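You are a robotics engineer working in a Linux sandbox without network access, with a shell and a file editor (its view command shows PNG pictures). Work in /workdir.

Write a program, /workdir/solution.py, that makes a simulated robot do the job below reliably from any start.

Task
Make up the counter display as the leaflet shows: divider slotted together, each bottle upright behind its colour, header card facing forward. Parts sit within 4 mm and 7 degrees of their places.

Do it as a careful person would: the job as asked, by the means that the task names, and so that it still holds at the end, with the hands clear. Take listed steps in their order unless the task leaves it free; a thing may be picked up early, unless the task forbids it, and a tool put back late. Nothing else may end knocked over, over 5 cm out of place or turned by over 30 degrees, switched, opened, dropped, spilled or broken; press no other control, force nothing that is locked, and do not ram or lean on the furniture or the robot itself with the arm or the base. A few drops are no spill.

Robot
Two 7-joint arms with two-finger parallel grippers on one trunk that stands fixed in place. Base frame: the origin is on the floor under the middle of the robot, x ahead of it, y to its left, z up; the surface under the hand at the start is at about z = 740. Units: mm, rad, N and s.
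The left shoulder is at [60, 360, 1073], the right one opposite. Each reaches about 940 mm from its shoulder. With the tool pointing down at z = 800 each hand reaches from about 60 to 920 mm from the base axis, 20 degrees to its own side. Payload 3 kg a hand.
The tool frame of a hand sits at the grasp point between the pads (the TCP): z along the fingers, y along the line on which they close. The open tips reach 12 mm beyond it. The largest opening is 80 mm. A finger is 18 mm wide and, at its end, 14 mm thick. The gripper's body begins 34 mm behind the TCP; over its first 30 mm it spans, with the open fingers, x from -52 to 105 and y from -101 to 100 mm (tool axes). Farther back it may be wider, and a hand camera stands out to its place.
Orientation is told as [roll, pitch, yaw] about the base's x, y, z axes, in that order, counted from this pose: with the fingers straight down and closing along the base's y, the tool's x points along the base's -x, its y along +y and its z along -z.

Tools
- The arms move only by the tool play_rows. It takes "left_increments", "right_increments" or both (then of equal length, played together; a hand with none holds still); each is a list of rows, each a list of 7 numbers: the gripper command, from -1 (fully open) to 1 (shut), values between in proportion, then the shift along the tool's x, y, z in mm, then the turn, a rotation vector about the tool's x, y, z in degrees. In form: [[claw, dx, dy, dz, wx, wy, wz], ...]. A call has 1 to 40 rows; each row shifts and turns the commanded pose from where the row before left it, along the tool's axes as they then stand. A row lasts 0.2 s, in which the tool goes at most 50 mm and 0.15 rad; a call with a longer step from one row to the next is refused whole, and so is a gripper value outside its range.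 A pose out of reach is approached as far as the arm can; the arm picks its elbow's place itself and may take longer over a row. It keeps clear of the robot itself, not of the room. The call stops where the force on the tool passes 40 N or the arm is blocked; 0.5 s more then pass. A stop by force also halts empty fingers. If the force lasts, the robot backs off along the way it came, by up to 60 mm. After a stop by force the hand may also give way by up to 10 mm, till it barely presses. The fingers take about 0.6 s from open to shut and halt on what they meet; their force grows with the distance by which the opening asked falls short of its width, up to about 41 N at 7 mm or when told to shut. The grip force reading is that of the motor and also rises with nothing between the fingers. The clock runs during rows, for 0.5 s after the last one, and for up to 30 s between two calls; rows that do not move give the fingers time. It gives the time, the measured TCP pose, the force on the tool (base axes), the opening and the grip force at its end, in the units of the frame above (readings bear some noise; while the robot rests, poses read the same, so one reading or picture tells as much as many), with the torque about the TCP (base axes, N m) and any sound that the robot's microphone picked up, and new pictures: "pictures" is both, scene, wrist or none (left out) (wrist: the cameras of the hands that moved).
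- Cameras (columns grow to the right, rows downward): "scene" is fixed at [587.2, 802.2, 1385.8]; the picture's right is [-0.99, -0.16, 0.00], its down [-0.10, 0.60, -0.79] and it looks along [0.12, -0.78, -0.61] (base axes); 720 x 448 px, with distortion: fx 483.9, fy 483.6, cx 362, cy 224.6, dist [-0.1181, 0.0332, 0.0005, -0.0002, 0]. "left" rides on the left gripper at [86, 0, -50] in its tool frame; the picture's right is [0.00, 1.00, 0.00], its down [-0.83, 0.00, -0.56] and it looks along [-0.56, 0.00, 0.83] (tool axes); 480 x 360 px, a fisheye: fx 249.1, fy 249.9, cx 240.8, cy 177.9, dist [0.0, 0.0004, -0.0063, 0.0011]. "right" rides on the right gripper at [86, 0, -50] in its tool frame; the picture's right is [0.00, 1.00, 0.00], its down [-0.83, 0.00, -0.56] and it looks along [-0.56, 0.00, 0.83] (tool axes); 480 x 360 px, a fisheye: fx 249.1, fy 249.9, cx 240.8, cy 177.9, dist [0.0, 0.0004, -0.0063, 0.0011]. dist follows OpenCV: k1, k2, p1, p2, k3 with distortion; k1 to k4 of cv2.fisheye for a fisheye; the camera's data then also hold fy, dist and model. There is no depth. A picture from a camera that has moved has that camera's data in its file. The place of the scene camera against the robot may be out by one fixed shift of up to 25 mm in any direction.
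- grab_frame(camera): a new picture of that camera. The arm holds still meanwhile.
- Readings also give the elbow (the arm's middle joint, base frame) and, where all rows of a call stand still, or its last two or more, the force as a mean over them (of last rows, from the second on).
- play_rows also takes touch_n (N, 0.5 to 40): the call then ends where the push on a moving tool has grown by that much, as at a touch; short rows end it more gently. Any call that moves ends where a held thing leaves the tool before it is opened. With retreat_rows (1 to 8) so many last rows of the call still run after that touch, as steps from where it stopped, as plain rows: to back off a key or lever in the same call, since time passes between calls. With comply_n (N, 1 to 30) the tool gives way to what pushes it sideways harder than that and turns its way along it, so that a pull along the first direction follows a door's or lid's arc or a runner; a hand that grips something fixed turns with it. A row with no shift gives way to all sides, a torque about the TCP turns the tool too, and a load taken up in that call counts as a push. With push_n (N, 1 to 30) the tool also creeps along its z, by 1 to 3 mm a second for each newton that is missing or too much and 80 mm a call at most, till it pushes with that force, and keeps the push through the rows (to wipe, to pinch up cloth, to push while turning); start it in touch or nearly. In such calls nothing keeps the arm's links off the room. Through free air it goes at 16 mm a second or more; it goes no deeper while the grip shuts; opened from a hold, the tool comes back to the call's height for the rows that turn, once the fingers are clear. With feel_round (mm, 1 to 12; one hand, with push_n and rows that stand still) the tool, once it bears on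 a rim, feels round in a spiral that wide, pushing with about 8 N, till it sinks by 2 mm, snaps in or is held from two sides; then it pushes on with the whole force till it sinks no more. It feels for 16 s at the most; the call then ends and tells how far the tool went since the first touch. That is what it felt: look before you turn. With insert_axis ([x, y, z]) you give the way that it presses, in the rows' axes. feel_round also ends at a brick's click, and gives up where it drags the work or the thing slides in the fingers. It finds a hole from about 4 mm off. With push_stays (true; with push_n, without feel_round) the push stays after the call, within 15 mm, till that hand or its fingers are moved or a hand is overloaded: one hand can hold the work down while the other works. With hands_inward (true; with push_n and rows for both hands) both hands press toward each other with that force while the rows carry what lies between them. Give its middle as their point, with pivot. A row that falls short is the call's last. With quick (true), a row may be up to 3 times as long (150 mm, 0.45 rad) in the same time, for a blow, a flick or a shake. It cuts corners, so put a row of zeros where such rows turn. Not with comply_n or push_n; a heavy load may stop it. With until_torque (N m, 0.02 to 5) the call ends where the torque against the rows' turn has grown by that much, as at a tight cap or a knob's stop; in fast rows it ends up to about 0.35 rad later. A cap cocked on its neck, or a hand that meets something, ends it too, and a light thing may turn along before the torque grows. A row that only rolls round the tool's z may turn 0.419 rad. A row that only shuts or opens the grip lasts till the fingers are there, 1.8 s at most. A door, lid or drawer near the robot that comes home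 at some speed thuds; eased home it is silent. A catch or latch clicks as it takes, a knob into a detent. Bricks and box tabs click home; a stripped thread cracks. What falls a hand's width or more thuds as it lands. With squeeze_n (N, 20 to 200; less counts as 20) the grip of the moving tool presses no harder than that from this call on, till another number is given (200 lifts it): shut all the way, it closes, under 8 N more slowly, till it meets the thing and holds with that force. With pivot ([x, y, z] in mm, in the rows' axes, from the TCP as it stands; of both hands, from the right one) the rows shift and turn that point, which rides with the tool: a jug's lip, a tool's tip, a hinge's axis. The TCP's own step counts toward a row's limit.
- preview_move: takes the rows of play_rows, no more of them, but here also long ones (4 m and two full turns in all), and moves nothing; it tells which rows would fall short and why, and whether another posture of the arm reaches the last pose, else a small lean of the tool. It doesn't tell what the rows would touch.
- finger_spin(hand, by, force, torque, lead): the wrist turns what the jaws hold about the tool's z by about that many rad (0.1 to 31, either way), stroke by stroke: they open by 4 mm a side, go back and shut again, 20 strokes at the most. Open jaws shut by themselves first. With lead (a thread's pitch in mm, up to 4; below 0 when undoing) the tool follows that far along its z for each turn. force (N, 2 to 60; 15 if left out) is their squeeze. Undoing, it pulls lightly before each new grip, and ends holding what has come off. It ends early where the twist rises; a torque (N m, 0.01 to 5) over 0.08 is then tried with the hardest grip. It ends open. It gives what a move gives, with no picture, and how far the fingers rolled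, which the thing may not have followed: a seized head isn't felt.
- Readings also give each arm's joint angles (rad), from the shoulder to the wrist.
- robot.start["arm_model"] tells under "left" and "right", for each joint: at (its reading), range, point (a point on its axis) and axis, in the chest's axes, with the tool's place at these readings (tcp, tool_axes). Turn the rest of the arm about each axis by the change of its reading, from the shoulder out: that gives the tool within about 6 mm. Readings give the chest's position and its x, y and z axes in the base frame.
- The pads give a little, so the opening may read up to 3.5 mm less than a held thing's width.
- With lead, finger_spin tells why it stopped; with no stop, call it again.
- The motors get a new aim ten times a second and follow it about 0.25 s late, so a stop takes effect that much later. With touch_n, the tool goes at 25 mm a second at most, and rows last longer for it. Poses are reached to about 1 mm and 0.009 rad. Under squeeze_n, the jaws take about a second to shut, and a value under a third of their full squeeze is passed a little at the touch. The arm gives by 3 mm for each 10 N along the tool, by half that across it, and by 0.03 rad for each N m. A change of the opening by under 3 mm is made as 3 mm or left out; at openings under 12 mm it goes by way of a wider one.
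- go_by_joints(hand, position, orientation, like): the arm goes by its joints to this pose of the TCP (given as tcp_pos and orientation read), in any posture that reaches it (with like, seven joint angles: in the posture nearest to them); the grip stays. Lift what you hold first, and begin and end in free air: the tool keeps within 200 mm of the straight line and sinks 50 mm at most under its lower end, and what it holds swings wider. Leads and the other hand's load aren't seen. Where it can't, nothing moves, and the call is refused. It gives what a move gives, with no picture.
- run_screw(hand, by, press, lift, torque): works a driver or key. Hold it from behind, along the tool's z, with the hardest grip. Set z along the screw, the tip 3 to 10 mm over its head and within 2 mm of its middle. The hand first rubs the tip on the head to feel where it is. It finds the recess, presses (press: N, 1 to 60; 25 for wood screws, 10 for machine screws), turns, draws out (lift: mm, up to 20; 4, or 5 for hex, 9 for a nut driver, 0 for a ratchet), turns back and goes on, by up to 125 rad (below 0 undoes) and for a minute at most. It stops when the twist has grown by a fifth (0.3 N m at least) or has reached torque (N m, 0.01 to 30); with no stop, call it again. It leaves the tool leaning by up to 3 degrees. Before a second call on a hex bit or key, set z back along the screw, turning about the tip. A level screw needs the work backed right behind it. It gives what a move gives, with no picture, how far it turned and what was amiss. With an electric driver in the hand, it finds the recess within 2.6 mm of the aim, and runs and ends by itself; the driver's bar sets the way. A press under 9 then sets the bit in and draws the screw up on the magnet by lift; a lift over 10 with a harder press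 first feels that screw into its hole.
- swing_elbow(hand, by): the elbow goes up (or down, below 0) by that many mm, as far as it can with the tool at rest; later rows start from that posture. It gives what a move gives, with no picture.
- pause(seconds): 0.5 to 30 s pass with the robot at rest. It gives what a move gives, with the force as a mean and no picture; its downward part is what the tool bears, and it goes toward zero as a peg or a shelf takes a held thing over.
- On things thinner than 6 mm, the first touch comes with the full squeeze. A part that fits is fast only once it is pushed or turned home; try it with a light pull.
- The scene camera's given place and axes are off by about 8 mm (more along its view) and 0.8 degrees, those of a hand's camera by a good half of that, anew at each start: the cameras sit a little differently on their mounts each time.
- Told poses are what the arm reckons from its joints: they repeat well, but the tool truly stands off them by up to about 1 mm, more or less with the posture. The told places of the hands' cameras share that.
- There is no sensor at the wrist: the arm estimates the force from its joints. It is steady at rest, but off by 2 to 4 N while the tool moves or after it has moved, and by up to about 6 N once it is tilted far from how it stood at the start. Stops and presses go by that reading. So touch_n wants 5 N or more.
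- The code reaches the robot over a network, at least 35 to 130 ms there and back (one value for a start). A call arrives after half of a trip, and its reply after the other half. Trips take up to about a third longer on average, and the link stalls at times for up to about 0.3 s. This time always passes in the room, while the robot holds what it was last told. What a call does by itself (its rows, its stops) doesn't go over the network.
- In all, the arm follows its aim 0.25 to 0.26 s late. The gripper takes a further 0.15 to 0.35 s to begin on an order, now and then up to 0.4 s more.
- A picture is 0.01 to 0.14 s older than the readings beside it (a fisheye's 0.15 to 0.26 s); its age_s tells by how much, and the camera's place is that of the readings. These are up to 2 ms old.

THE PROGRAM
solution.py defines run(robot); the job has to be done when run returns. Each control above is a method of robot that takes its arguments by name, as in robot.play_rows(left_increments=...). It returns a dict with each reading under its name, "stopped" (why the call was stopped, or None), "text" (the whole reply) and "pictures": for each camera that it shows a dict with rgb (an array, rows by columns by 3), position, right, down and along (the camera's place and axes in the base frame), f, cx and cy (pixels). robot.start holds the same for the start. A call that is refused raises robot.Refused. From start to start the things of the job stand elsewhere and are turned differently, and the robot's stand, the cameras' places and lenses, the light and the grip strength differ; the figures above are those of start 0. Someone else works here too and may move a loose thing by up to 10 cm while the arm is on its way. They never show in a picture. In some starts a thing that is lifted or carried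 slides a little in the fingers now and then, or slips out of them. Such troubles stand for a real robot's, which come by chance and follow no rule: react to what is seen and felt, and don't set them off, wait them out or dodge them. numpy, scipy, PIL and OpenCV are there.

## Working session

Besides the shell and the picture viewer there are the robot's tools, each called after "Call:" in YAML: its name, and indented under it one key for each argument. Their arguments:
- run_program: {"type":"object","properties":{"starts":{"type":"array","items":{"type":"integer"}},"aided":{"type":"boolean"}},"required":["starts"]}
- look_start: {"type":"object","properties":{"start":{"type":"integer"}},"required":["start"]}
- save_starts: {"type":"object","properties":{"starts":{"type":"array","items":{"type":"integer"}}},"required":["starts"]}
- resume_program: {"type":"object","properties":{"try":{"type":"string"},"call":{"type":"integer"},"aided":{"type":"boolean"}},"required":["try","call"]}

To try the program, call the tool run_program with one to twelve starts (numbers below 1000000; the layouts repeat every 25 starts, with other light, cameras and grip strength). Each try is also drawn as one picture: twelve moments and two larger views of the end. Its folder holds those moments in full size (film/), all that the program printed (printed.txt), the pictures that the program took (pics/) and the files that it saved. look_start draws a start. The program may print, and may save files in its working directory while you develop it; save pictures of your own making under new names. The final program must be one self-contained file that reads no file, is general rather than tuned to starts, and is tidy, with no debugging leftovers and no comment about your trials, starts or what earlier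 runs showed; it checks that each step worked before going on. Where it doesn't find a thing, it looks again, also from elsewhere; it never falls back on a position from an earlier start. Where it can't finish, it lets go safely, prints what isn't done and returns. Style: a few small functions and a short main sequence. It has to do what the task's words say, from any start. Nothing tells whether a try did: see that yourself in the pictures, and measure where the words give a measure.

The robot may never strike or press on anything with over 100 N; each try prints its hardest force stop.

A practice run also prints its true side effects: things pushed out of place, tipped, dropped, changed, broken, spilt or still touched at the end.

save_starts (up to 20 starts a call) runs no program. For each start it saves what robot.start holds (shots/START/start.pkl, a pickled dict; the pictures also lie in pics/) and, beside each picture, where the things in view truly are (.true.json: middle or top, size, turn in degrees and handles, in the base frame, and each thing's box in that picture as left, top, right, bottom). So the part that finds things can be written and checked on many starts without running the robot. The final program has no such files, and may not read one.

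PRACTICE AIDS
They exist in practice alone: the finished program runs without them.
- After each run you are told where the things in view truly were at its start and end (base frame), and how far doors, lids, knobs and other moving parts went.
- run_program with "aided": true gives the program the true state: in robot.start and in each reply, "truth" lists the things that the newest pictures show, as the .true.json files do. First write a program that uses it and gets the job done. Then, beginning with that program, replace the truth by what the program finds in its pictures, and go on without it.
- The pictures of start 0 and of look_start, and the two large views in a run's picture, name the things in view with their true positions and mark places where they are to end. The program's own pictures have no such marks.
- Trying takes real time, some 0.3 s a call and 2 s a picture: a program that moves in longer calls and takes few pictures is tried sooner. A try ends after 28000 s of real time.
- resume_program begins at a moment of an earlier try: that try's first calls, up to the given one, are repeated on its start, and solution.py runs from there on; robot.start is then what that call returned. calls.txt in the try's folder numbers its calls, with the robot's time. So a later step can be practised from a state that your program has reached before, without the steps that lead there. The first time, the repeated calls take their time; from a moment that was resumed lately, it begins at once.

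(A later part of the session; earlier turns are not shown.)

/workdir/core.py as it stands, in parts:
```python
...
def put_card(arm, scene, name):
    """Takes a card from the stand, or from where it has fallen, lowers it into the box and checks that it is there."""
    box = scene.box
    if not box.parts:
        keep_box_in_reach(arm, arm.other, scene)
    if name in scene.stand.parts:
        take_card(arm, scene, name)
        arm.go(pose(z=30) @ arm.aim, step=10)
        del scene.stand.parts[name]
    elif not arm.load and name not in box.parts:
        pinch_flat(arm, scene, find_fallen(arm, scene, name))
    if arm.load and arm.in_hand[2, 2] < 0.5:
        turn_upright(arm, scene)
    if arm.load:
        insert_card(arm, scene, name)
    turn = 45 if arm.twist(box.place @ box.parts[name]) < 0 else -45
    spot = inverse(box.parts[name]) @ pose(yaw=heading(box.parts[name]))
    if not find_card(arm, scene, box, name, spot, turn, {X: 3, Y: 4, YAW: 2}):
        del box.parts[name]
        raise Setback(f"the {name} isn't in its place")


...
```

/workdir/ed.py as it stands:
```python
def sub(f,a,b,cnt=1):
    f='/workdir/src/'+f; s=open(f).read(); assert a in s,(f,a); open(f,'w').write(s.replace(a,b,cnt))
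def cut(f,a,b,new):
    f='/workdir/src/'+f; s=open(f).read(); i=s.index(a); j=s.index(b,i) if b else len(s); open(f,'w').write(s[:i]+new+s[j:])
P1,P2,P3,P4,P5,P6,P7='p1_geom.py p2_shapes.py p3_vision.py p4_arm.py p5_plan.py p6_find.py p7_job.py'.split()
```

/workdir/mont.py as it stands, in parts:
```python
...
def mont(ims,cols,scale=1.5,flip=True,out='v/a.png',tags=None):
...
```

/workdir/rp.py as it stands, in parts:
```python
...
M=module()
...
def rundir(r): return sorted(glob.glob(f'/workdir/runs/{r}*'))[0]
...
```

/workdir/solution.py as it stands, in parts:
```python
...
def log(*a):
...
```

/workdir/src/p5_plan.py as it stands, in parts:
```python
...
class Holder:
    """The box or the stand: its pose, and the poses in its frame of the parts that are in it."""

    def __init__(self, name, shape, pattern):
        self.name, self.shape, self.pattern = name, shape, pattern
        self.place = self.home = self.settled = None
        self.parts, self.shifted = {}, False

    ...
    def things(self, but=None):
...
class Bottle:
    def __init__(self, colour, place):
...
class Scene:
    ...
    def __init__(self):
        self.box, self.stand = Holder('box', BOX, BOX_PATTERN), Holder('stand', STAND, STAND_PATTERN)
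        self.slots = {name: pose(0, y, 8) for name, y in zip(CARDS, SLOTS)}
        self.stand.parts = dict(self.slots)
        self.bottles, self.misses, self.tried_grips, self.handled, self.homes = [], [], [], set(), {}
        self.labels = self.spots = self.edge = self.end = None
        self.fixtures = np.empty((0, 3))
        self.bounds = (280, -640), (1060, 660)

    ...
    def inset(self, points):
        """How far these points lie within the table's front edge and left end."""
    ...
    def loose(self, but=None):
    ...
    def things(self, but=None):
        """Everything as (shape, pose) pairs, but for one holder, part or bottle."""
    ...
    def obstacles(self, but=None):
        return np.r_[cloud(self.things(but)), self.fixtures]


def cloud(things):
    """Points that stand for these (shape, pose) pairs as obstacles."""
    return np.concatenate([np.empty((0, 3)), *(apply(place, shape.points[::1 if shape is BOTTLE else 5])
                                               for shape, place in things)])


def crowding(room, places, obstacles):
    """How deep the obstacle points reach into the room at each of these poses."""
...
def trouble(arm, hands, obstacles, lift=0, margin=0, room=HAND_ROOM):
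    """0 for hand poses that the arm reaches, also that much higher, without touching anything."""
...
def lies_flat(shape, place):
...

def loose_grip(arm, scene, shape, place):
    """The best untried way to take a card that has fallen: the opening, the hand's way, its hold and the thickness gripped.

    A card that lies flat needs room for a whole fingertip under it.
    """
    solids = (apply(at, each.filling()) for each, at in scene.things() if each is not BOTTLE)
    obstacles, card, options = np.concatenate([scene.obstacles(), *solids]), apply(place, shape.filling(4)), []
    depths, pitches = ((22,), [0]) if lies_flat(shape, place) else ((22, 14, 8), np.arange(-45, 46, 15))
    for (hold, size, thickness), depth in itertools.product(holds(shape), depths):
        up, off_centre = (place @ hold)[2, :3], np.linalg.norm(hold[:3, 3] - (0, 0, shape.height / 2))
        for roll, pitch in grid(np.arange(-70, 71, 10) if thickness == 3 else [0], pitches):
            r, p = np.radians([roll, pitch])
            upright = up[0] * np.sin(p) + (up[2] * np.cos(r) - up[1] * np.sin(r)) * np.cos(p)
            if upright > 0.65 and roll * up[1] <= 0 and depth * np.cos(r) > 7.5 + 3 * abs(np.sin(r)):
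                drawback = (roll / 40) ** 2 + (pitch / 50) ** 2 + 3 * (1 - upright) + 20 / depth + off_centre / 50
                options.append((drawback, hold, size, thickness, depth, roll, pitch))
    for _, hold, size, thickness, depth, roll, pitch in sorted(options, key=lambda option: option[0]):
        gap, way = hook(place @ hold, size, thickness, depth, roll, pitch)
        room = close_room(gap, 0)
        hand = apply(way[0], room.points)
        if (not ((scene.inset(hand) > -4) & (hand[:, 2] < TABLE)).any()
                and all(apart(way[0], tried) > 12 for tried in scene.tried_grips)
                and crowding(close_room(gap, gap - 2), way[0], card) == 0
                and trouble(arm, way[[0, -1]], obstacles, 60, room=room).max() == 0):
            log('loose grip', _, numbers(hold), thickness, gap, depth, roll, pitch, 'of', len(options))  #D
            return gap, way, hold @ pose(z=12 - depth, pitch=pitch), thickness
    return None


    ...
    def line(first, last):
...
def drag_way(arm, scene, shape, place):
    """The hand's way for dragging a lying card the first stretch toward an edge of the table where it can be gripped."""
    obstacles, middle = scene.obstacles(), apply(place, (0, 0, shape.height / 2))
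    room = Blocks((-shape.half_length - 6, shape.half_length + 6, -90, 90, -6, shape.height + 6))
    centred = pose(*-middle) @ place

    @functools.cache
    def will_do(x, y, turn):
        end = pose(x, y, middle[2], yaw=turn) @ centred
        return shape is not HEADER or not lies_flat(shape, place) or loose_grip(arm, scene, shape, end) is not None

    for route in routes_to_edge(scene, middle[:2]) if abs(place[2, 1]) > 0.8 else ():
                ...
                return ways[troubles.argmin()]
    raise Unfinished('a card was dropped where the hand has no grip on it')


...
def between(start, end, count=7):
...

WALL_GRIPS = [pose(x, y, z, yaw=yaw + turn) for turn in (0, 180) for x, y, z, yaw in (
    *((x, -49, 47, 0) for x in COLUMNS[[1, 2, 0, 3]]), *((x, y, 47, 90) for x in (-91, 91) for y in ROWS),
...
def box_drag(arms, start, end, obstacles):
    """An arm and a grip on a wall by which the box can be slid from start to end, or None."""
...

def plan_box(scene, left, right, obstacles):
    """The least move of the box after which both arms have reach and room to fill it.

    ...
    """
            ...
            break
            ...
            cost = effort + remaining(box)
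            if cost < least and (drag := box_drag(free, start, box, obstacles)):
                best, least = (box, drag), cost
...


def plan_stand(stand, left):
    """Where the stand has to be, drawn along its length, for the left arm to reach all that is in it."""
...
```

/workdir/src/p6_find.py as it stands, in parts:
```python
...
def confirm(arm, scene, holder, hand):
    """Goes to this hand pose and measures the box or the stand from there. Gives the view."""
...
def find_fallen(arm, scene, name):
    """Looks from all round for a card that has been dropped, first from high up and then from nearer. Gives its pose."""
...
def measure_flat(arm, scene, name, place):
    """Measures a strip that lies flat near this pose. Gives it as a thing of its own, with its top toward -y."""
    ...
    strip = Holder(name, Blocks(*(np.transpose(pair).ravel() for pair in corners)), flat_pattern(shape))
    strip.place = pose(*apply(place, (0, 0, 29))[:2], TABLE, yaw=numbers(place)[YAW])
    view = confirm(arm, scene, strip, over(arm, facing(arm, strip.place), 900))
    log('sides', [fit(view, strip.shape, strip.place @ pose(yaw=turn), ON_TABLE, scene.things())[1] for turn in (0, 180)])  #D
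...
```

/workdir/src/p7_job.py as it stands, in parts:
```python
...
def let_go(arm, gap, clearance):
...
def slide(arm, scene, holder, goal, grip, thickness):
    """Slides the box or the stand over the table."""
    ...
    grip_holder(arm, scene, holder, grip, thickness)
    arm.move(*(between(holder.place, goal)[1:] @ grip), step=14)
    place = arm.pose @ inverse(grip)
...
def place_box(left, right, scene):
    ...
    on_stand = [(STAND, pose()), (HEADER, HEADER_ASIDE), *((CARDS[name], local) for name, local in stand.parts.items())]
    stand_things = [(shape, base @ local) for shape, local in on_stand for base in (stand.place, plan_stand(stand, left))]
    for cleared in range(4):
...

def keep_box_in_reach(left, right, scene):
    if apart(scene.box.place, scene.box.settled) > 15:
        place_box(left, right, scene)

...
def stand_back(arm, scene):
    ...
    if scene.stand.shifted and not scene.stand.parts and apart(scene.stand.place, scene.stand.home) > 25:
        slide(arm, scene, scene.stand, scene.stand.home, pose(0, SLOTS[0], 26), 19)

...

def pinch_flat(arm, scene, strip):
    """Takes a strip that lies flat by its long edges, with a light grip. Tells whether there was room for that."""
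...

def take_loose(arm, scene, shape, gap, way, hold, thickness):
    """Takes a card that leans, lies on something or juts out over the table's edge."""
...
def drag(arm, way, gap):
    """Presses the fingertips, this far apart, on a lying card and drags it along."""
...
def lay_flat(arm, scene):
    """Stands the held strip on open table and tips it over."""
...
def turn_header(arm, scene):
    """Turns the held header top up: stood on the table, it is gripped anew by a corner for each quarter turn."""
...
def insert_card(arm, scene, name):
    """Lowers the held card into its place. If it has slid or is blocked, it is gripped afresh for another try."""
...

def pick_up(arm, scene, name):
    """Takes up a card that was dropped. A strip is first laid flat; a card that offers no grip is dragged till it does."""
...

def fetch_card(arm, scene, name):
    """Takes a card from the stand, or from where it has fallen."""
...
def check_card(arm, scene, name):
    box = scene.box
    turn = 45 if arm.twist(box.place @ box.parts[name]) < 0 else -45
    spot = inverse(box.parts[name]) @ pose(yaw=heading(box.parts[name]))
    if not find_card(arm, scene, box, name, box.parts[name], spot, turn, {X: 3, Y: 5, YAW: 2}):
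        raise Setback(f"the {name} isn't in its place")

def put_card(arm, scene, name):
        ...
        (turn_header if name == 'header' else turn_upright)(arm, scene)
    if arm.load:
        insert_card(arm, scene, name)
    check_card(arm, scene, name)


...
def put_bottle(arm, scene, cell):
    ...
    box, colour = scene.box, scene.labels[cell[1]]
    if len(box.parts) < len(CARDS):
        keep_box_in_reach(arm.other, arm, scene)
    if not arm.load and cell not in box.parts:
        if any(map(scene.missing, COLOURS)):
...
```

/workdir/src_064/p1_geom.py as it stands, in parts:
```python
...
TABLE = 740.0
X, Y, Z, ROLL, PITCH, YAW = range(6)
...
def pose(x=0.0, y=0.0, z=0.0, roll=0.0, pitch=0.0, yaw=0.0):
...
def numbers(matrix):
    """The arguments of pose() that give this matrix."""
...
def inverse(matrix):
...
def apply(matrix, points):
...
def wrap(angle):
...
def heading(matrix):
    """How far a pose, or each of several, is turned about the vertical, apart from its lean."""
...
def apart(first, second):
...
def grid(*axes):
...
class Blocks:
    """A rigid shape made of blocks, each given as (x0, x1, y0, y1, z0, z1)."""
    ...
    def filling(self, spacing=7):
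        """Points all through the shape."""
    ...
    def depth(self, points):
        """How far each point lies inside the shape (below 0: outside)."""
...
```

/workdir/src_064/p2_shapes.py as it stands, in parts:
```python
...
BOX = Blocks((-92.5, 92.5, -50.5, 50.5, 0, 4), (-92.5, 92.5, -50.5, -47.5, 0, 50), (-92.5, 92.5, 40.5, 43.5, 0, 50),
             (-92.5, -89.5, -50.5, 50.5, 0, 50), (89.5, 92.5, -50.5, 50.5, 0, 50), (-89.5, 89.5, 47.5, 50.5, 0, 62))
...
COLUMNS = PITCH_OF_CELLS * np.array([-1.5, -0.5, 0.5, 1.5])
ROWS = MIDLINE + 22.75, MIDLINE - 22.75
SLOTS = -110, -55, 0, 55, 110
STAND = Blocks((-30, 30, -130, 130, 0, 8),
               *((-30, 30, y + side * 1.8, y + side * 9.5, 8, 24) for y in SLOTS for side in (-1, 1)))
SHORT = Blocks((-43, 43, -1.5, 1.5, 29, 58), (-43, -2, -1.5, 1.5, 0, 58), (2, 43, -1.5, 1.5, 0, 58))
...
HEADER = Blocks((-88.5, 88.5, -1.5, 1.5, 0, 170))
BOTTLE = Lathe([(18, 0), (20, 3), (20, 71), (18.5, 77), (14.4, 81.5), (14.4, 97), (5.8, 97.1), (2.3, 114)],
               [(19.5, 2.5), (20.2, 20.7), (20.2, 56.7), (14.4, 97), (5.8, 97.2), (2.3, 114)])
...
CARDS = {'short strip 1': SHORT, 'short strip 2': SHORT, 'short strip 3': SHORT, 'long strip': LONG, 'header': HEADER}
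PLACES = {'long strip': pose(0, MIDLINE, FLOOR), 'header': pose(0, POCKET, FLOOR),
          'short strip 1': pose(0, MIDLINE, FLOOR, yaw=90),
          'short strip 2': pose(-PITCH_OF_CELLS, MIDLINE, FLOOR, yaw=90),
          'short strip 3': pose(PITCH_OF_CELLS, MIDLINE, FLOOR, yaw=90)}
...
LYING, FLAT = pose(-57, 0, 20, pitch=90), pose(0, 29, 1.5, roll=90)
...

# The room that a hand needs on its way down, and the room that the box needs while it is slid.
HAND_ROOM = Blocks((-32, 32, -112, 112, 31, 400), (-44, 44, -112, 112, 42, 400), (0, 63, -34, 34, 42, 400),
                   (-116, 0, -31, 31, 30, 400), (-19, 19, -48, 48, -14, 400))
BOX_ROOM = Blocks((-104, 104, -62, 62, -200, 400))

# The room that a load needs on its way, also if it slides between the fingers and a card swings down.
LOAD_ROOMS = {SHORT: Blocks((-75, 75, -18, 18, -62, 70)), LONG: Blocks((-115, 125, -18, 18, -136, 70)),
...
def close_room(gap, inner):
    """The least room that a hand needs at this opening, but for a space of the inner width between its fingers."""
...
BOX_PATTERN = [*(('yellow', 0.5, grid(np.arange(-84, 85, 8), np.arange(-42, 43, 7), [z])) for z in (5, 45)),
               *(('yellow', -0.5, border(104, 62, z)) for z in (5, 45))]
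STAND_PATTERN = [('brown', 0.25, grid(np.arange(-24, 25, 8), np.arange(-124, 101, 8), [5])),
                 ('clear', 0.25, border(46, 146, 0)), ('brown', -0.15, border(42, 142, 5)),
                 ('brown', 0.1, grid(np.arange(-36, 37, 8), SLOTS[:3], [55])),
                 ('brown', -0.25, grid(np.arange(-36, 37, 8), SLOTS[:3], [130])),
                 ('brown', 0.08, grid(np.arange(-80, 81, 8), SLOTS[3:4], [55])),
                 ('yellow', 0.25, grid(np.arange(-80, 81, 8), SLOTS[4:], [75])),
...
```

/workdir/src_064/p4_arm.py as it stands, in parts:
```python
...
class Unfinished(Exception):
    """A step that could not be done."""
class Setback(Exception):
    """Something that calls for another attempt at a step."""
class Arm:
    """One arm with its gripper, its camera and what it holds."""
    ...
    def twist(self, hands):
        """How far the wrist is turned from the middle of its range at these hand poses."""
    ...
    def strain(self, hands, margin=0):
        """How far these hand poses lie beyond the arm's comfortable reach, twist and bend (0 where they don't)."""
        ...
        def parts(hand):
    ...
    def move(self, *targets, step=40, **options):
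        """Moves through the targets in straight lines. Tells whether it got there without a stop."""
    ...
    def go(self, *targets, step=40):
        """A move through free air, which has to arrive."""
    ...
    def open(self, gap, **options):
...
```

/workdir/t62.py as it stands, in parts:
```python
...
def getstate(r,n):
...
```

View /workdir/v/a.png

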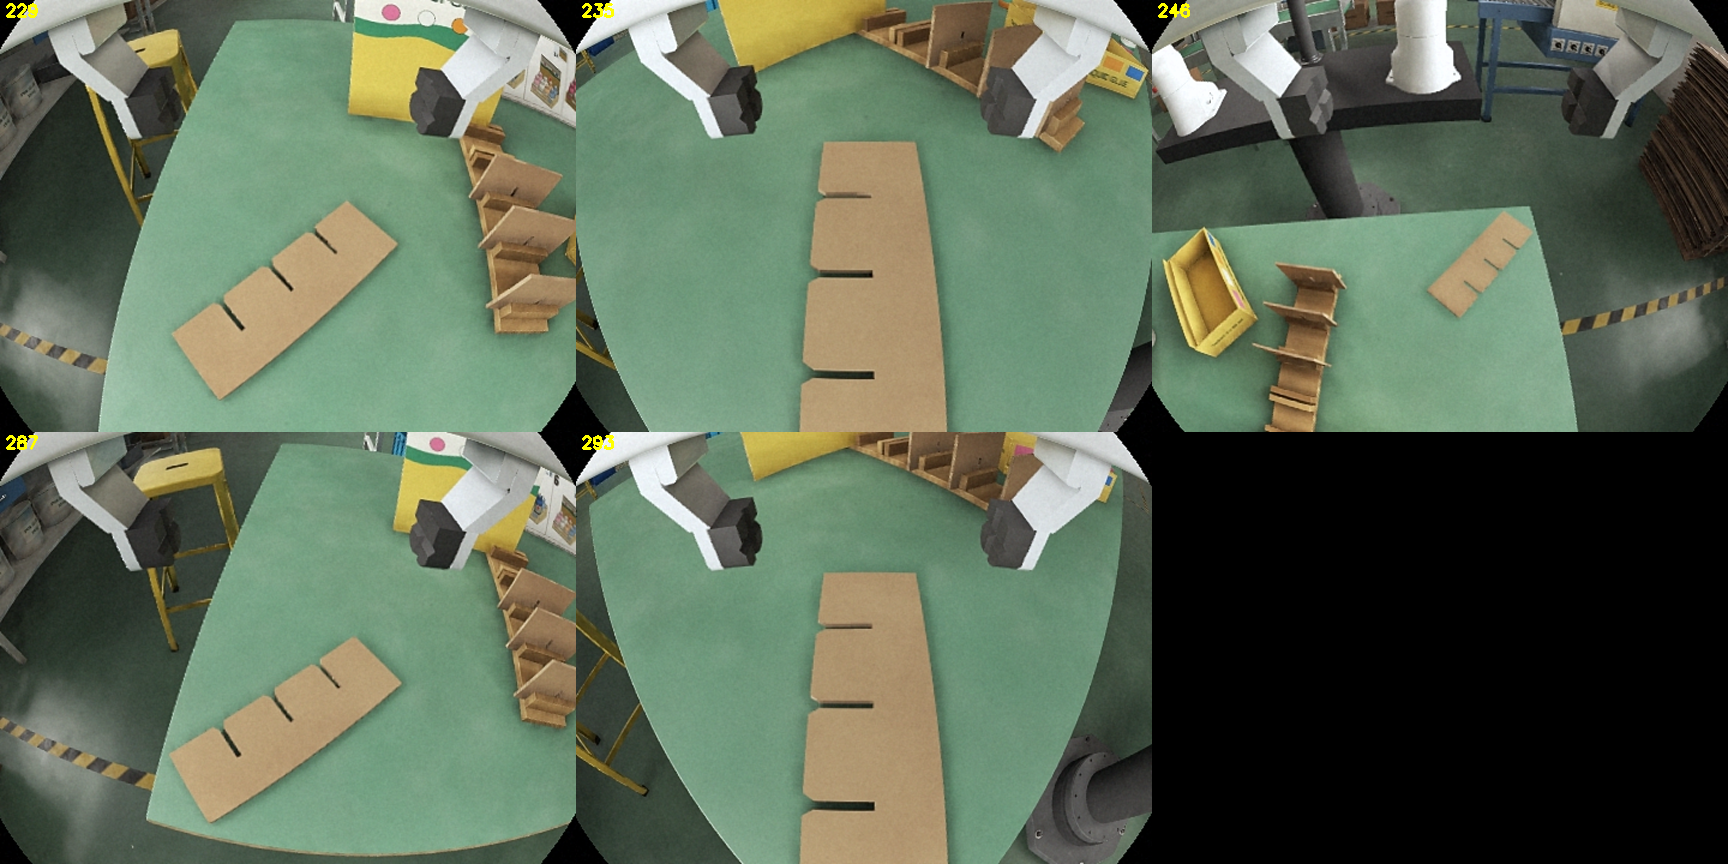

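```bash
cd /workdir && cp -r src src_067 && cat > e.py <<'E'
from ed import *
sub(P2,'''# The room that a hand needs on its way down, and the room that the box needs while it is slid.''','''# Where the box is gripped to be slid, by a wall, and where the stand is, by the ribs of a slot.
WALL_GRIPS = [pose(x, y, z, yaw=yaw + turn) for turn in (0, 180) for x, y, z, yaw in (
    *((x, -49, 47, 0) for x in COLUMNS[[1, 2, 0, 3]]), *((x, y, 47, 90) for x in (-91, 91) for y in ROWS),
    *((x, 49, 63, 0) for x in COLUMNS))]
RIB_GRIPS = [pose(0, y, 32.5, yaw=turn) for turn in (0, 180) for y in SLOTS[1::-1]]

# The room that a hand needs on its way down, and the room that the box and the stand need while they are slid.''')
sub(P2,'''BOX_ROOM = Blocks((-104, 104, -62, 62, -200, 400))
''','''BOX_ROOM = Blocks((-104, 104, -62, 62, -200, 400))
STAND_ROOM = Blocks((-52, 52, -140, 140, -200, 400), (-180, 0, 98, 122, -200, 400))
''')
sub(P5,'''    def __init__(self, name, shape, pattern):
        self.name, self.shape, self.pattern = name, shape, pattern
''','''    def __init__(self, name, shape, pattern, room=None, grips=(), thickness=3):
        self.name, self.shape, self.pattern = name, shape, pattern
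        self.room, self.grips, self.thickness = room, grips, thickness
''')
sub(P5,'''        self.box, self.stand = Holder('box', BOX, BOX_PATTERN), Holder('stand', STAND, STAND_PATTERN)
''','''        self.box = Holder('box', BOX, BOX_PATTERN, BOX_ROOM, WALL_GRIPS)
        self.stand = Holder('stand', STAND, STAND_PATTERN, STAND_ROOM, RIB_GRIPS, 19)
''')
sub(P5,'''        return np.r_[cloud(self.things(but)), self.fixtures]

''','''        return np.r_[cloud(self.things(but)), self.fixtures]

    def solids(self):
        """The obstacles, with points all over their faces too."""
        return np.concatenate([self.obstacles(), *(apply(place, shape.filling()) for shape, place in self.things()
                                                   if shape is not BOTTLE)])

''')
sub(P5,'''    solids = (apply(at, each.filling()) for each, at in scene.things() if each is not BOTTLE)
    obstacles, card, options = np.concatenate([scene.obstacles(), *solids]), apply(place, shape.filling(4)), []
''','''    obstacles, card, options = scene.solids(), apply(place, shape.filling(4)), []
''')
sub(P5,'''def loose_grip(arm, scene, shape, place):''','''def pinch_grip(arm, scene, strip):
    """A grip across a strip that lies flat for which the hand has room, clear of its notches, or None."""
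    offsets = (-21, -28) if CARDS[strip.name] is SHORT else (22, -22, -67)
    grips = np.array([pose(yaw=turn) @ pose(x, 0, 12) for x in offsets for turn in (0, 180)])
    troubles = trouble(arm, strip.place @ grips, scene.solids(), 60, room=close_room(76, 0))
    log('pinch', troubles)  #D
    return grips[troubles.argmin()] if troubles.min() == 0 else None


def loose_grip(arm, scene, shape, place):''')
sub(P5,'''    raise Unfinished('a card was dropped where the hand has no grip on it')
''','''    return None
''')
sub(P5,'''toward an edge of the table where it can be gripped."""''','''toward an edge where it can be gripped, or None."""''')
cut(P5,'WALL_GRIPS = [','def plan_box','''def sliding_grip(arms, holder, end, obstacles):
    """An arm and a grip by which the box or the stand can be slid to this pose, or None."""
    way = between(holder.place, end)
    squeezed = crowding(holder.room, way, obstacles)
    if squeezed.max() > squeezed[0] + 1:
        return None
    for grip, arm in itertools.product(holder.grips, arms):
        hands = way @ grip
        if np.ptp(arm.twist(hands)) < 180 and arm.strain(hands).max() == 0 and trouble(arm, hands, obstacles, 130).max() == 0:
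            return arm, grip
    return None


def plan_retreat(arm, scene, holder, card):
    """How the arm can slide the box or the stand away from the points of a fallen card: the goal and the grip, or None."""
    def lack(places):
        return np.maximum(holder.room.depth((card - places[..., None, :3, 3]) @ places[..., :3, :3]).max(-1) + 85, 0)

    moves = grid(np.arange(-150, 151, 15), np.arange(-180, 181, 15), (0, -20, 20, -40, 40) if holder is scene.box else (0, -12, 12))
    goals = np.array([pose(x, y) @ holder.place @ pose(yaw=turn) for x, y, turn in moves])
    costs = lack(goals) + (np.hypot(*moves.T[:2]) + np.abs(moves[:, 2])) / 8
    obstacles, outline, before = scene.obstacles(but=holder), apply(inverse(holder.place), cloud(holder.things())), lack(holder.place)
    for goal in goals[costs.argsort()[:(costs < before - 12).sum()]]:
        if (lack(between(holder.place, goal)).max() < before + 2 and scene.inset(apply(goal, outline)).min() > 10
                and sliding_grip([arm], holder, goal, obstacles) and (found := sliding_grip([arm], holder, goal, np.r_[obstacles, card]))):
            log('retreat', holder.name, numbers(goal @ inverse(pose(*holder.place[:3, 3])))[5] - heading(holder.place), (goal - holder.place)[:2, 3], before, lack(goal))  #D
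            return goal, found[1]
    return None


''')
sub(P5,"(drag := box_drag(free, start, box, obstacles))","(drag := sliding_grip(free, scene.box, box, obstacles))")
E
python e.py && cat > t72.py <<'E'
from t62 import *
import sys
for s in sys.argv[1:]:
    r='064_start%s'%s
    n=int([l for l in open(rundir(r)+'/log.txt') if ' drawn ' in l][0].split()[0])
    sc=getstate(r,n); print(r,n,list(sc.stand.parts),flush=True)
E
(timeout 550 python t72.py 240 241 242 243 244 245 & timeout 550 python t72.py 246 247 248 249 250 251; wait); grep -h " edge " runs/064*/log.txt runs/067*/log.txt
```

```text
064_start240 125 ['short strip 1', 'short strip 2', 'short strip 3', 'header']
064_start246 126 ['short strip 1', 'short strip 2', 'short strip 3', 'header']
064_start241 125 ['short strip 1', 'short strip 2', 'short strip 3', 'header']
064_start247 125 ['short strip 1', 'short strip 2', 'short strip 3', 'header']
064_start242 125 ['short strip 1', 'short strip 2', 'short strip 3', 'header']
064_start248 149 ['short strip 1', 'short strip 2', 'short strip 3', 'header']
064_start243 146 ['short strip 1', 'short strip 2', 'short strip 3', 'header']
064_start249 125 ['short strip 1', 'short strip 2', 'short strip 3', 'header']
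064_start250 125 ['short strip 1', 'short strip 2', 'short strip 3', 'header']
064_start244 157 ['short strip 1', 'short strip 2', 'short strip 3', 'header']
064_start251 125 ['short strip 1', 'short strip 2', 'short strip 3', 'header']
064_start245 125 ['short strip 1', 'short strip 2', 'short strip 3', 'header']
59 edge 472.00
59 edge 471.00
59 edge 521.00
59 edge 520.00
59 edge 472.00
59 edge 421.00
59 edge 421.00
59 edge 420.07
59 edge 521.00
59 edge 421.00
59 edge 521.00
59 edge 521.00
59 edge 472.00 518.10
59 edge 520.00 568.50
59 edge 421.00 620.99
59 edge 522.00 568.84
```

```bash
cd /workdir && cat > e.py <<'E'
from ed import *
cut(P5,'def pinch_grip(','def loose_grip','''def laid_flat(place):
    """The frame on the table under the middle of a strip that lies flat at this pose."""
    return pose(*apply(place, (0, 0, 29))[:2], TABLE, yaw=numbers(place)[YAW])


def pinch_grip(arm, scene, shape, place):
    """A hand pose across a strip that lies flat, clear of its notches, for which there is room, or None."""
    offsets = (-21, -28) if shape is SHORT else (22, -22, -67)
    hands = laid_flat(place) @ np.array([pose(yaw=turn) @ pose(x, 0, 12) for x in offsets for turn in (0, 180)])
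    troubles = trouble(arm, hands, scene.solids(), 60, room=close_room(76, 0))
    log('pinch', troubles)  #D
    return hands[troubles.argmin()] if troubles.min() == 0 else None


''')
sub(P6,"    strip.place = pose(*apply(place, (0, 0, 29))[:2], TABLE, yaw=numbers(place)[YAW])\n","    strip.place = laid_flat(place)\n")
cut(P7,'def pinch_flat(','def take_loose','''def pinch_flat(arm, scene, name, place, hand):
    """Takes a strip that lies flat by its long edges, with a light grip at about this hand pose."""
    strip, planned = measure_flat(arm, scene, name, place), inverse(laid_flat(place)) @ hand
    grip = min(planned, pose(yaw=180) @ planned, key=lambda each: abs(heading(inverse(hand) @ strip.place @ each)))
    arm.open(76)
    confirm(arm, scene, strip, strip.place @ grip @ pose(z=70))
    arm.go(strip.place @ grip @ pose(z=8), step=15)
    arm.move(strip.place @ grip @ pose(z=-5), step=1, touch_n=5)
    arm.go(arm.aim @ pose(z=0.5))
    if arm.pose[2, 3] < TABLE + 15:
        arm.open(0, squeeze_n=20)
    if not 54 < arm.gap < 60:
        let_go(arm, 76, 60)
        raise Setback('a grip missed')
    arm.load, arm.in_hand = CARDS[name], inverse(grip) @ FLAT @ pose(yaw=heading(grip))


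''')
cut(P7,'def pick_up(','def fetch_card','''def make_room(arm, scene, card):
    """Slides the stand or the box away from the points of a fallen card. Tells whether either could give way."""
    choices = [(arm, scene.stand)] + [(arm.other, scene.box)] * (len(scene.box.parts) < len(CARDS))
    for mover, holder in sorted(choices, key=lambda choice: -hemming(choice[1], choice[1].place, card)):
        if retreat := plan_retreat(mover, scene, holder, card):
            slide(mover, scene, holder, *retreat, holder.thickness)
            return True
    return False


def pick_up(arm, scene, name):
    """Takes up a card that was dropped. A strip is first laid flat. A card that offers no grip is given room or dragged."""
    shape = CARDS[name]
    for _ in range(10):
        place = find_fallen(arm, scene, name)
        is_flat, card = lies_flat(shape, place), apply(place, shape.filling(12))
        if shape is not HEADER and is_flat and (hand := pinch_grip(arm, scene, shape, place)) is not None:
            return pinch_flat(arm, scene, name, place, hand)
        if grip := loose_grip(arm, scene, shape, place):
            take_loose(arm, scene, shape, *grip)
            if shape is HEADER:
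                return turn_header(arm, scene)
            lay_flat(arm, scene)
            continue
        way = drag_way(arm, scene, shape, place)
        if (way is None or shape is not HEADER) and make_room(arm, scene, card):
            continue
        if way is None:
            break
        drag(arm, way, 50 if shape is HEADER and is_flat else 10)
    raise Unfinished(f"the {name} was dropped and can't be picked up")


''')
cut(P5,'def plan_retreat(','def plan_box','''def hemming(holder, places, card):
    """How much nearer than the hand needs it the box or the stand is, at these poses, to the points of a fallen card."""
    return np.maximum(holder.room.depth((card - places[..., None, :3, 3]) @ places[..., :3, :3]).max(-1) + 85, 0)


def plan_retreat(arm, scene, holder, card):
    """How the arm can slide the box or the stand away from a fallen card: the goal and the grip, or None."""
    moves = grid(np.arange(-150, 151, 15), np.arange(-180, 181, 15), (0, -20, 20, -40, 40) if holder is scene.box else (0, -12, 12))
    goals = np.array([pose(x, y) @ holder.place @ pose(yaw=turn) for x, y, turn in moves])
    costs, before = hemming(holder, goals, card) + (np.hypot(*moves.T[:2]) + np.abs(moves[:, 2])) / 8, hemming(holder, holder.place, card)
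    obstacles, outline = scene.obstacles(but=holder), apply(inverse(holder.place), cloud(holder.things()))
    for goal in goals[costs.argsort()[:(costs < before - 12).sum()]]:
        if (hemming(holder, between(holder.place, goal), card).max() < before + 2 and scene.inset(apply(goal, outline)).min() > 10
                and sliding_grip([arm], holder, goal, obstacles) and (found := sliding_grip([arm], holder, goal, np.r_[obstacles, card]))):
            log('retreat', holder.name, wrap(heading(goal) - heading(holder.place)), (goal - holder.place)[:2, 3], before, hemming(holder, goal, card))  #D
            return goal, found[1]
    return None


''')
sub(P7,'''def keep_box_in_reach(left, right, scene):
    if apart(scene.box.place, scene.box.settled) > 15:
''','''def keep_box_in_reach(left, right, scene):
    if len(scene.box.parts) < len(CARDS) and apart(scene.box.place, scene.box.settled) > 15:
''')
sub(P7,'''    if len(box.parts) < len(CARDS):
        keep_box_in_reach(arm.other, arm, scene)
''','''    keep_box_in_reach(arm.other, arm, scene)
''')
sub(P7,'''    box = scene.box
    if not box.parts:
        keep_box_in_reach(arm, arm.other, scene)
    if not arm.load and name not in box.parts:
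''','''    if name in scene.stand.parts:
        keep_box_in_reach(arm, arm.other, scene)
    if not arm.load and name not in scene.box.parts:
''')
sub(P7,'''    if arm.load:
        insert_card(arm, scene, name)
''','''    if arm.load:
        keep_box_in_reach(arm, arm.other, scene)
        insert_card(arm, scene, name)
''')
sub(P7,"for base in (stand.place, plan_stand(stand, left))]","for base in (stand.home, stand.place, plan_stand(stand, left))]")
sub(P7,"@ grip), step=14)","@ grip), step=5 if holder.parts else 14)")
sub(P7,"pose(0, SLOTS[0], 26), 19)","pose(0, SLOTS[0], 26), scene.stand.thickness)")
E
python e.py && cat > t73.py <<'E'
from t62 import *
import sys,time
def fake(side):
    a=Arm.__new__(Arm); a.side=side; a.outward=1 if side=='left' else -1; a.shoulder=np.array([60,360*a.outward,1073]); a.load=None; return a
l,r=fake('left'),fake('right'); l.other=r; r.other=l
N={240:125,241:125,242:125,243:146,244:157,245:125,246:126,247:125,248:149,249:125,250:125,251:125}
E_={240:(472,518),241:(471,570),242:(521,570),243:(520,568),244:(472,570),245:(421,570),246:(421,620),247:(420,570),248:(521,568),249:(421,570),250:(521,570),251:(521,570)}
rng=np.random.default_rng(int(sys.argv[1])); res=[]
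for s,n in N.items():
  for k in range(int(sys.argv[2])):
    sc=getstate('064_start%d'%s,n); sc.edge,sc.end=E_[s]; sc.stand.home=sc.stand.place; sc.box.home=sc.box.place
    i=rng.integers(4); name=('long strip','short strip 1','short strip 2','short strip 3')[i]; sh=CARDS[name]
    for j in range(i): nm=('long strip','short strip 1','short strip 2')[j]; sc.box.parts[nm]=PLACES[nm]
    for j in range(1,i+1): sc.stand.parts.pop('short strip %d'%j)
    a,b=(sc.stand.place@sc.slots[name])[:2,3],sc.box.place[:2,3]
    while True:
        xy=a+(b-a)*rng.uniform(0,1.1)+rng.normal(size=2)*55; place=pose(*xy,TABLE,yaw=rng.uniform(0,360))@FLAT
        card=apply(place,sh.filling(12)); pts=apply(place,sh.filling(4))
        if all(h.shape.depth(apply(inverse(h.place),pts)).max()<0 for h in (sc.box,sc.stand)) and sc.inset(xy)>10 and KDTree(cloud(sc.loose())[:,:2]).query(pts[:,:2])[0].min()>3: break
    t=time.time(); steps=[]
    for _ in range(5):
        if pinch_grip(l,sc,sh,place) is not None: steps.append('OK'); break
        ch=[(l,sc.stand),(r,sc.box)]
        for mv,h in sorted(ch,key=lambda c:-hemming(c[1],c[1].place,card)):
            if ret:=plan_retreat(mv,sc,h,card):
                steps.append('%s %d (%d->%d)'%(h.name,apart(ret[0],h.place),hemming(h,h.place,card),hemming(h,ret[0],card))); h.place=ret[0]; break
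        else:
            steps.append('drag' if drag_way(l,sc,sh,place) is not None else 'FAIL'); steps.append([int(hemming(h,h.place,card)) for h in (sc.stand,sc.box)]); steps.append([x for x in M._LOG if 'pinch' in x][-1]); break
    print(s,name,xy.astype(int),steps,'%.0fs'%(time.time()-t),flush=True)
E
(timeout 550 python t73.py 0 2 > o0.txt & timeout 550 python t73.py 1 2 > o1.txt; wait); cat o0.txt o1.txt
```

```text
240 short strip 3 [702 -92] ['box 91 (73->0)', 'FAIL', [0, 0], '0 pinch [14.8 67.9 7.8 74.6]'] 8s
240 short strip 2 [490 131] ['OK'] 0s
241 short strip 3 [534 160] ['OK'] 0s
241 short strip 1 [543 218] ['drag', [67, 0], '0 pinch [24.8 19.8 25.3 22.0]'] 2s
242 long strip [632 105] ['box 75 (66->0)', 'FAIL', [75, 0], '0 pinch [15.8 10.0 10.0 15.8 15.8 22.0]'] 7s
242 long strip [634  89] ['box 75 (87->0)', 'drag', [56, 0], '0 pinch [10.0 10.6 10.6 10.0 20.2 19.3]'] 3s
243 short strip 3 [673 132] ['box 47 (80->26)', 'stand 67 (64->0)', 'box 87 (26->0)', 'OK'] 29s
243 short strip 3 [713 117] ['box 45 (70->40)', 'stand 61 (55->0)', 'box 87 (40->2)', 'OK'] 24s
244 short strip 2 [822  37] ['box 42 (72->0)', 'FAIL', [72, 0], '0 pinch [69.6 29.5 76.5 29.6]'] 6s
244 short strip 1 [543  62] ['box 105 (86->0)', 'drag', [88, 0], '0 pinch [9.0 8.4 5.7 8.2]'] 5s
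245 long strip [663  99] ['box 76 (74->0)', 'OK'] 2s
245 short strip 3 [692 130] ['OK'] 0s
246 short strip 3 [549 169] ['box 75 (69->0)', 'OK'] 0s
246 short strip 3 [537 180] ['OK'] 0s
247 short strip 1 [669 169] ['box 96 (96->0)', 'OK'] 0s
247 short strip 2 [447 201] ['OK'] 0s
248 short strip 1 [539 142] ['box 54 (88->0)', 'OK'] 0s
248 long strip [783  84] ['box 80 (96->15)', 'OK'] 1s
249 short strip 2 [559 147] ['OK'] 0s
249 short strip 1 [589  40] ['box 76 (76->0)', 'OK'] 0s
250 long strip [606 237] ['box 47 (82->3)', 'OK'] 1s
250 short strip 2 [751 213] ['box 45 (31->0)', 'OK'] 1s
251 short strip 2 [744 124] ['box 90 (83->0)', 'OK'] 0s
251 long strip [883 219] ['FAIL', [99, 2], '0 pinch [114.0 66.7 66.7 114.0 15.5 144.3]'] 6s
240 short strip 1 [552  86] ['box 96 (90->0)', 'drag', [77, 0], '0 pinch [10.0 11.0 10.0 11.6]'] 3s
240 short strip 2 [597  93] ['box 96 (94->0)', 'OK'] 3s
241 short strip 1 [672 121] ['box 75 (66->0)', 'OK'] 0s
241 short strip 3 [675 127] ['OK'] 0s
242 long strip [ 620 -108] ['box 100 (95->0)', 'OK'] 0s
242 short strip 2 [591 103] ['OK'] 0s
243 short strip 2 [619 119] ['OK'] 0s
243 long strip [879  44] ['box 54 (71->0)', 'FAIL', [0, 0], '0 pinch [76.9 119.9 124.4 76.9 192.4 33.0]'] 6s
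244 short strip 3 [769  64] ['stand 91 (103->0)', 'box 61 (81->0)', 'OK'] 1s
244 long strip [742  47] ['box 192 (84->0)', 'FAIL', [88, 0], '0 pinch [1.6 10.0 10.0 1.6 22.0 37.5]'] 11s
245 long strip [765 131] ['OK'] 0s
245 short strip 1 [505  95] ['OK'] 0s
246 short strip 3 [527 200] ['OK'] 0s
246 short strip 2 [570 297] ['OK'] 0s
247 short strip 3 [668 234] ['OK'] 0s
247 short strip 3 [454 168] ['OK'] 0s
248 short strip 3 [572  46] ['box 150 (89->0)', 'OK'] 3s
248 short strip 1 [547 170] ['box 54 (81->0)', 'OK'] 3s
249 short strip 3 [784 137] ['stand 75 (91->0)', 'OK'] 0s
249 long strip [787 152] ['box 60 (47->0)', 'FAIL', [90, 0], '0 pinch [28.1 18.5 18.5 28.1 65.8 6.8]'] 14s
250 short strip 1 [567 239] ['OK'] 0s
250 short strip 3 [675 207] ['stand 33 (59->11)', 'FAIL', [11, 88], '0 pinch [18.0 18.0 18.0 18.0]'] 48s
251 short strip 3 [652 312] ['OK'] 0s
251 short strip 2 [541 211] ['OK'] 0s
```

```bash
cd /workdir && cat > t74.py <<'E'
from t62 import *
N={240:125,241:125,242:125,243:146,244:157,245:125,246:126,247:125,248:149,249:125,250:125,251:125}
E_={240:(472,518),241:(471,570),242:(521,570),243:(520,568),244:(472,570),245:(421,570),246:(421,620),247:(420,570),248:(521,568),249:(421,570),250:(521,570),251:(521,570)}
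ims=[]
for s,n in N.items():
    sc=getstate('064_start%d'%s,n); sc.edge,sc.end=E_[s]
    im=np.full((600,900,3),255,np.uint8)
    f=lambda p:(int(640-p[1]),int(1010-p[0]))
    for p in sc.obstacles(): cv2.circle(im,f(p),1,(0,0,255) if p[2]>785 else (0,160,0),-1)
    cv2.line(im,f((sc.edge,sc.end)),f((sc.edge,-300)),(0,0,0)); cv2.line(im,f((sc.edge,sc.end)),f((1100,sc.end)),(0,0,0))
    for c in ((60,360),(60,-360)): cv2.circle(im,f(c),780,(255,0,0))
    ims.append(im)
mont(ims,3,0.65,True,'/workdir/v/a.png',list(N))
E
python t74.py
```

```text
(no output)
```

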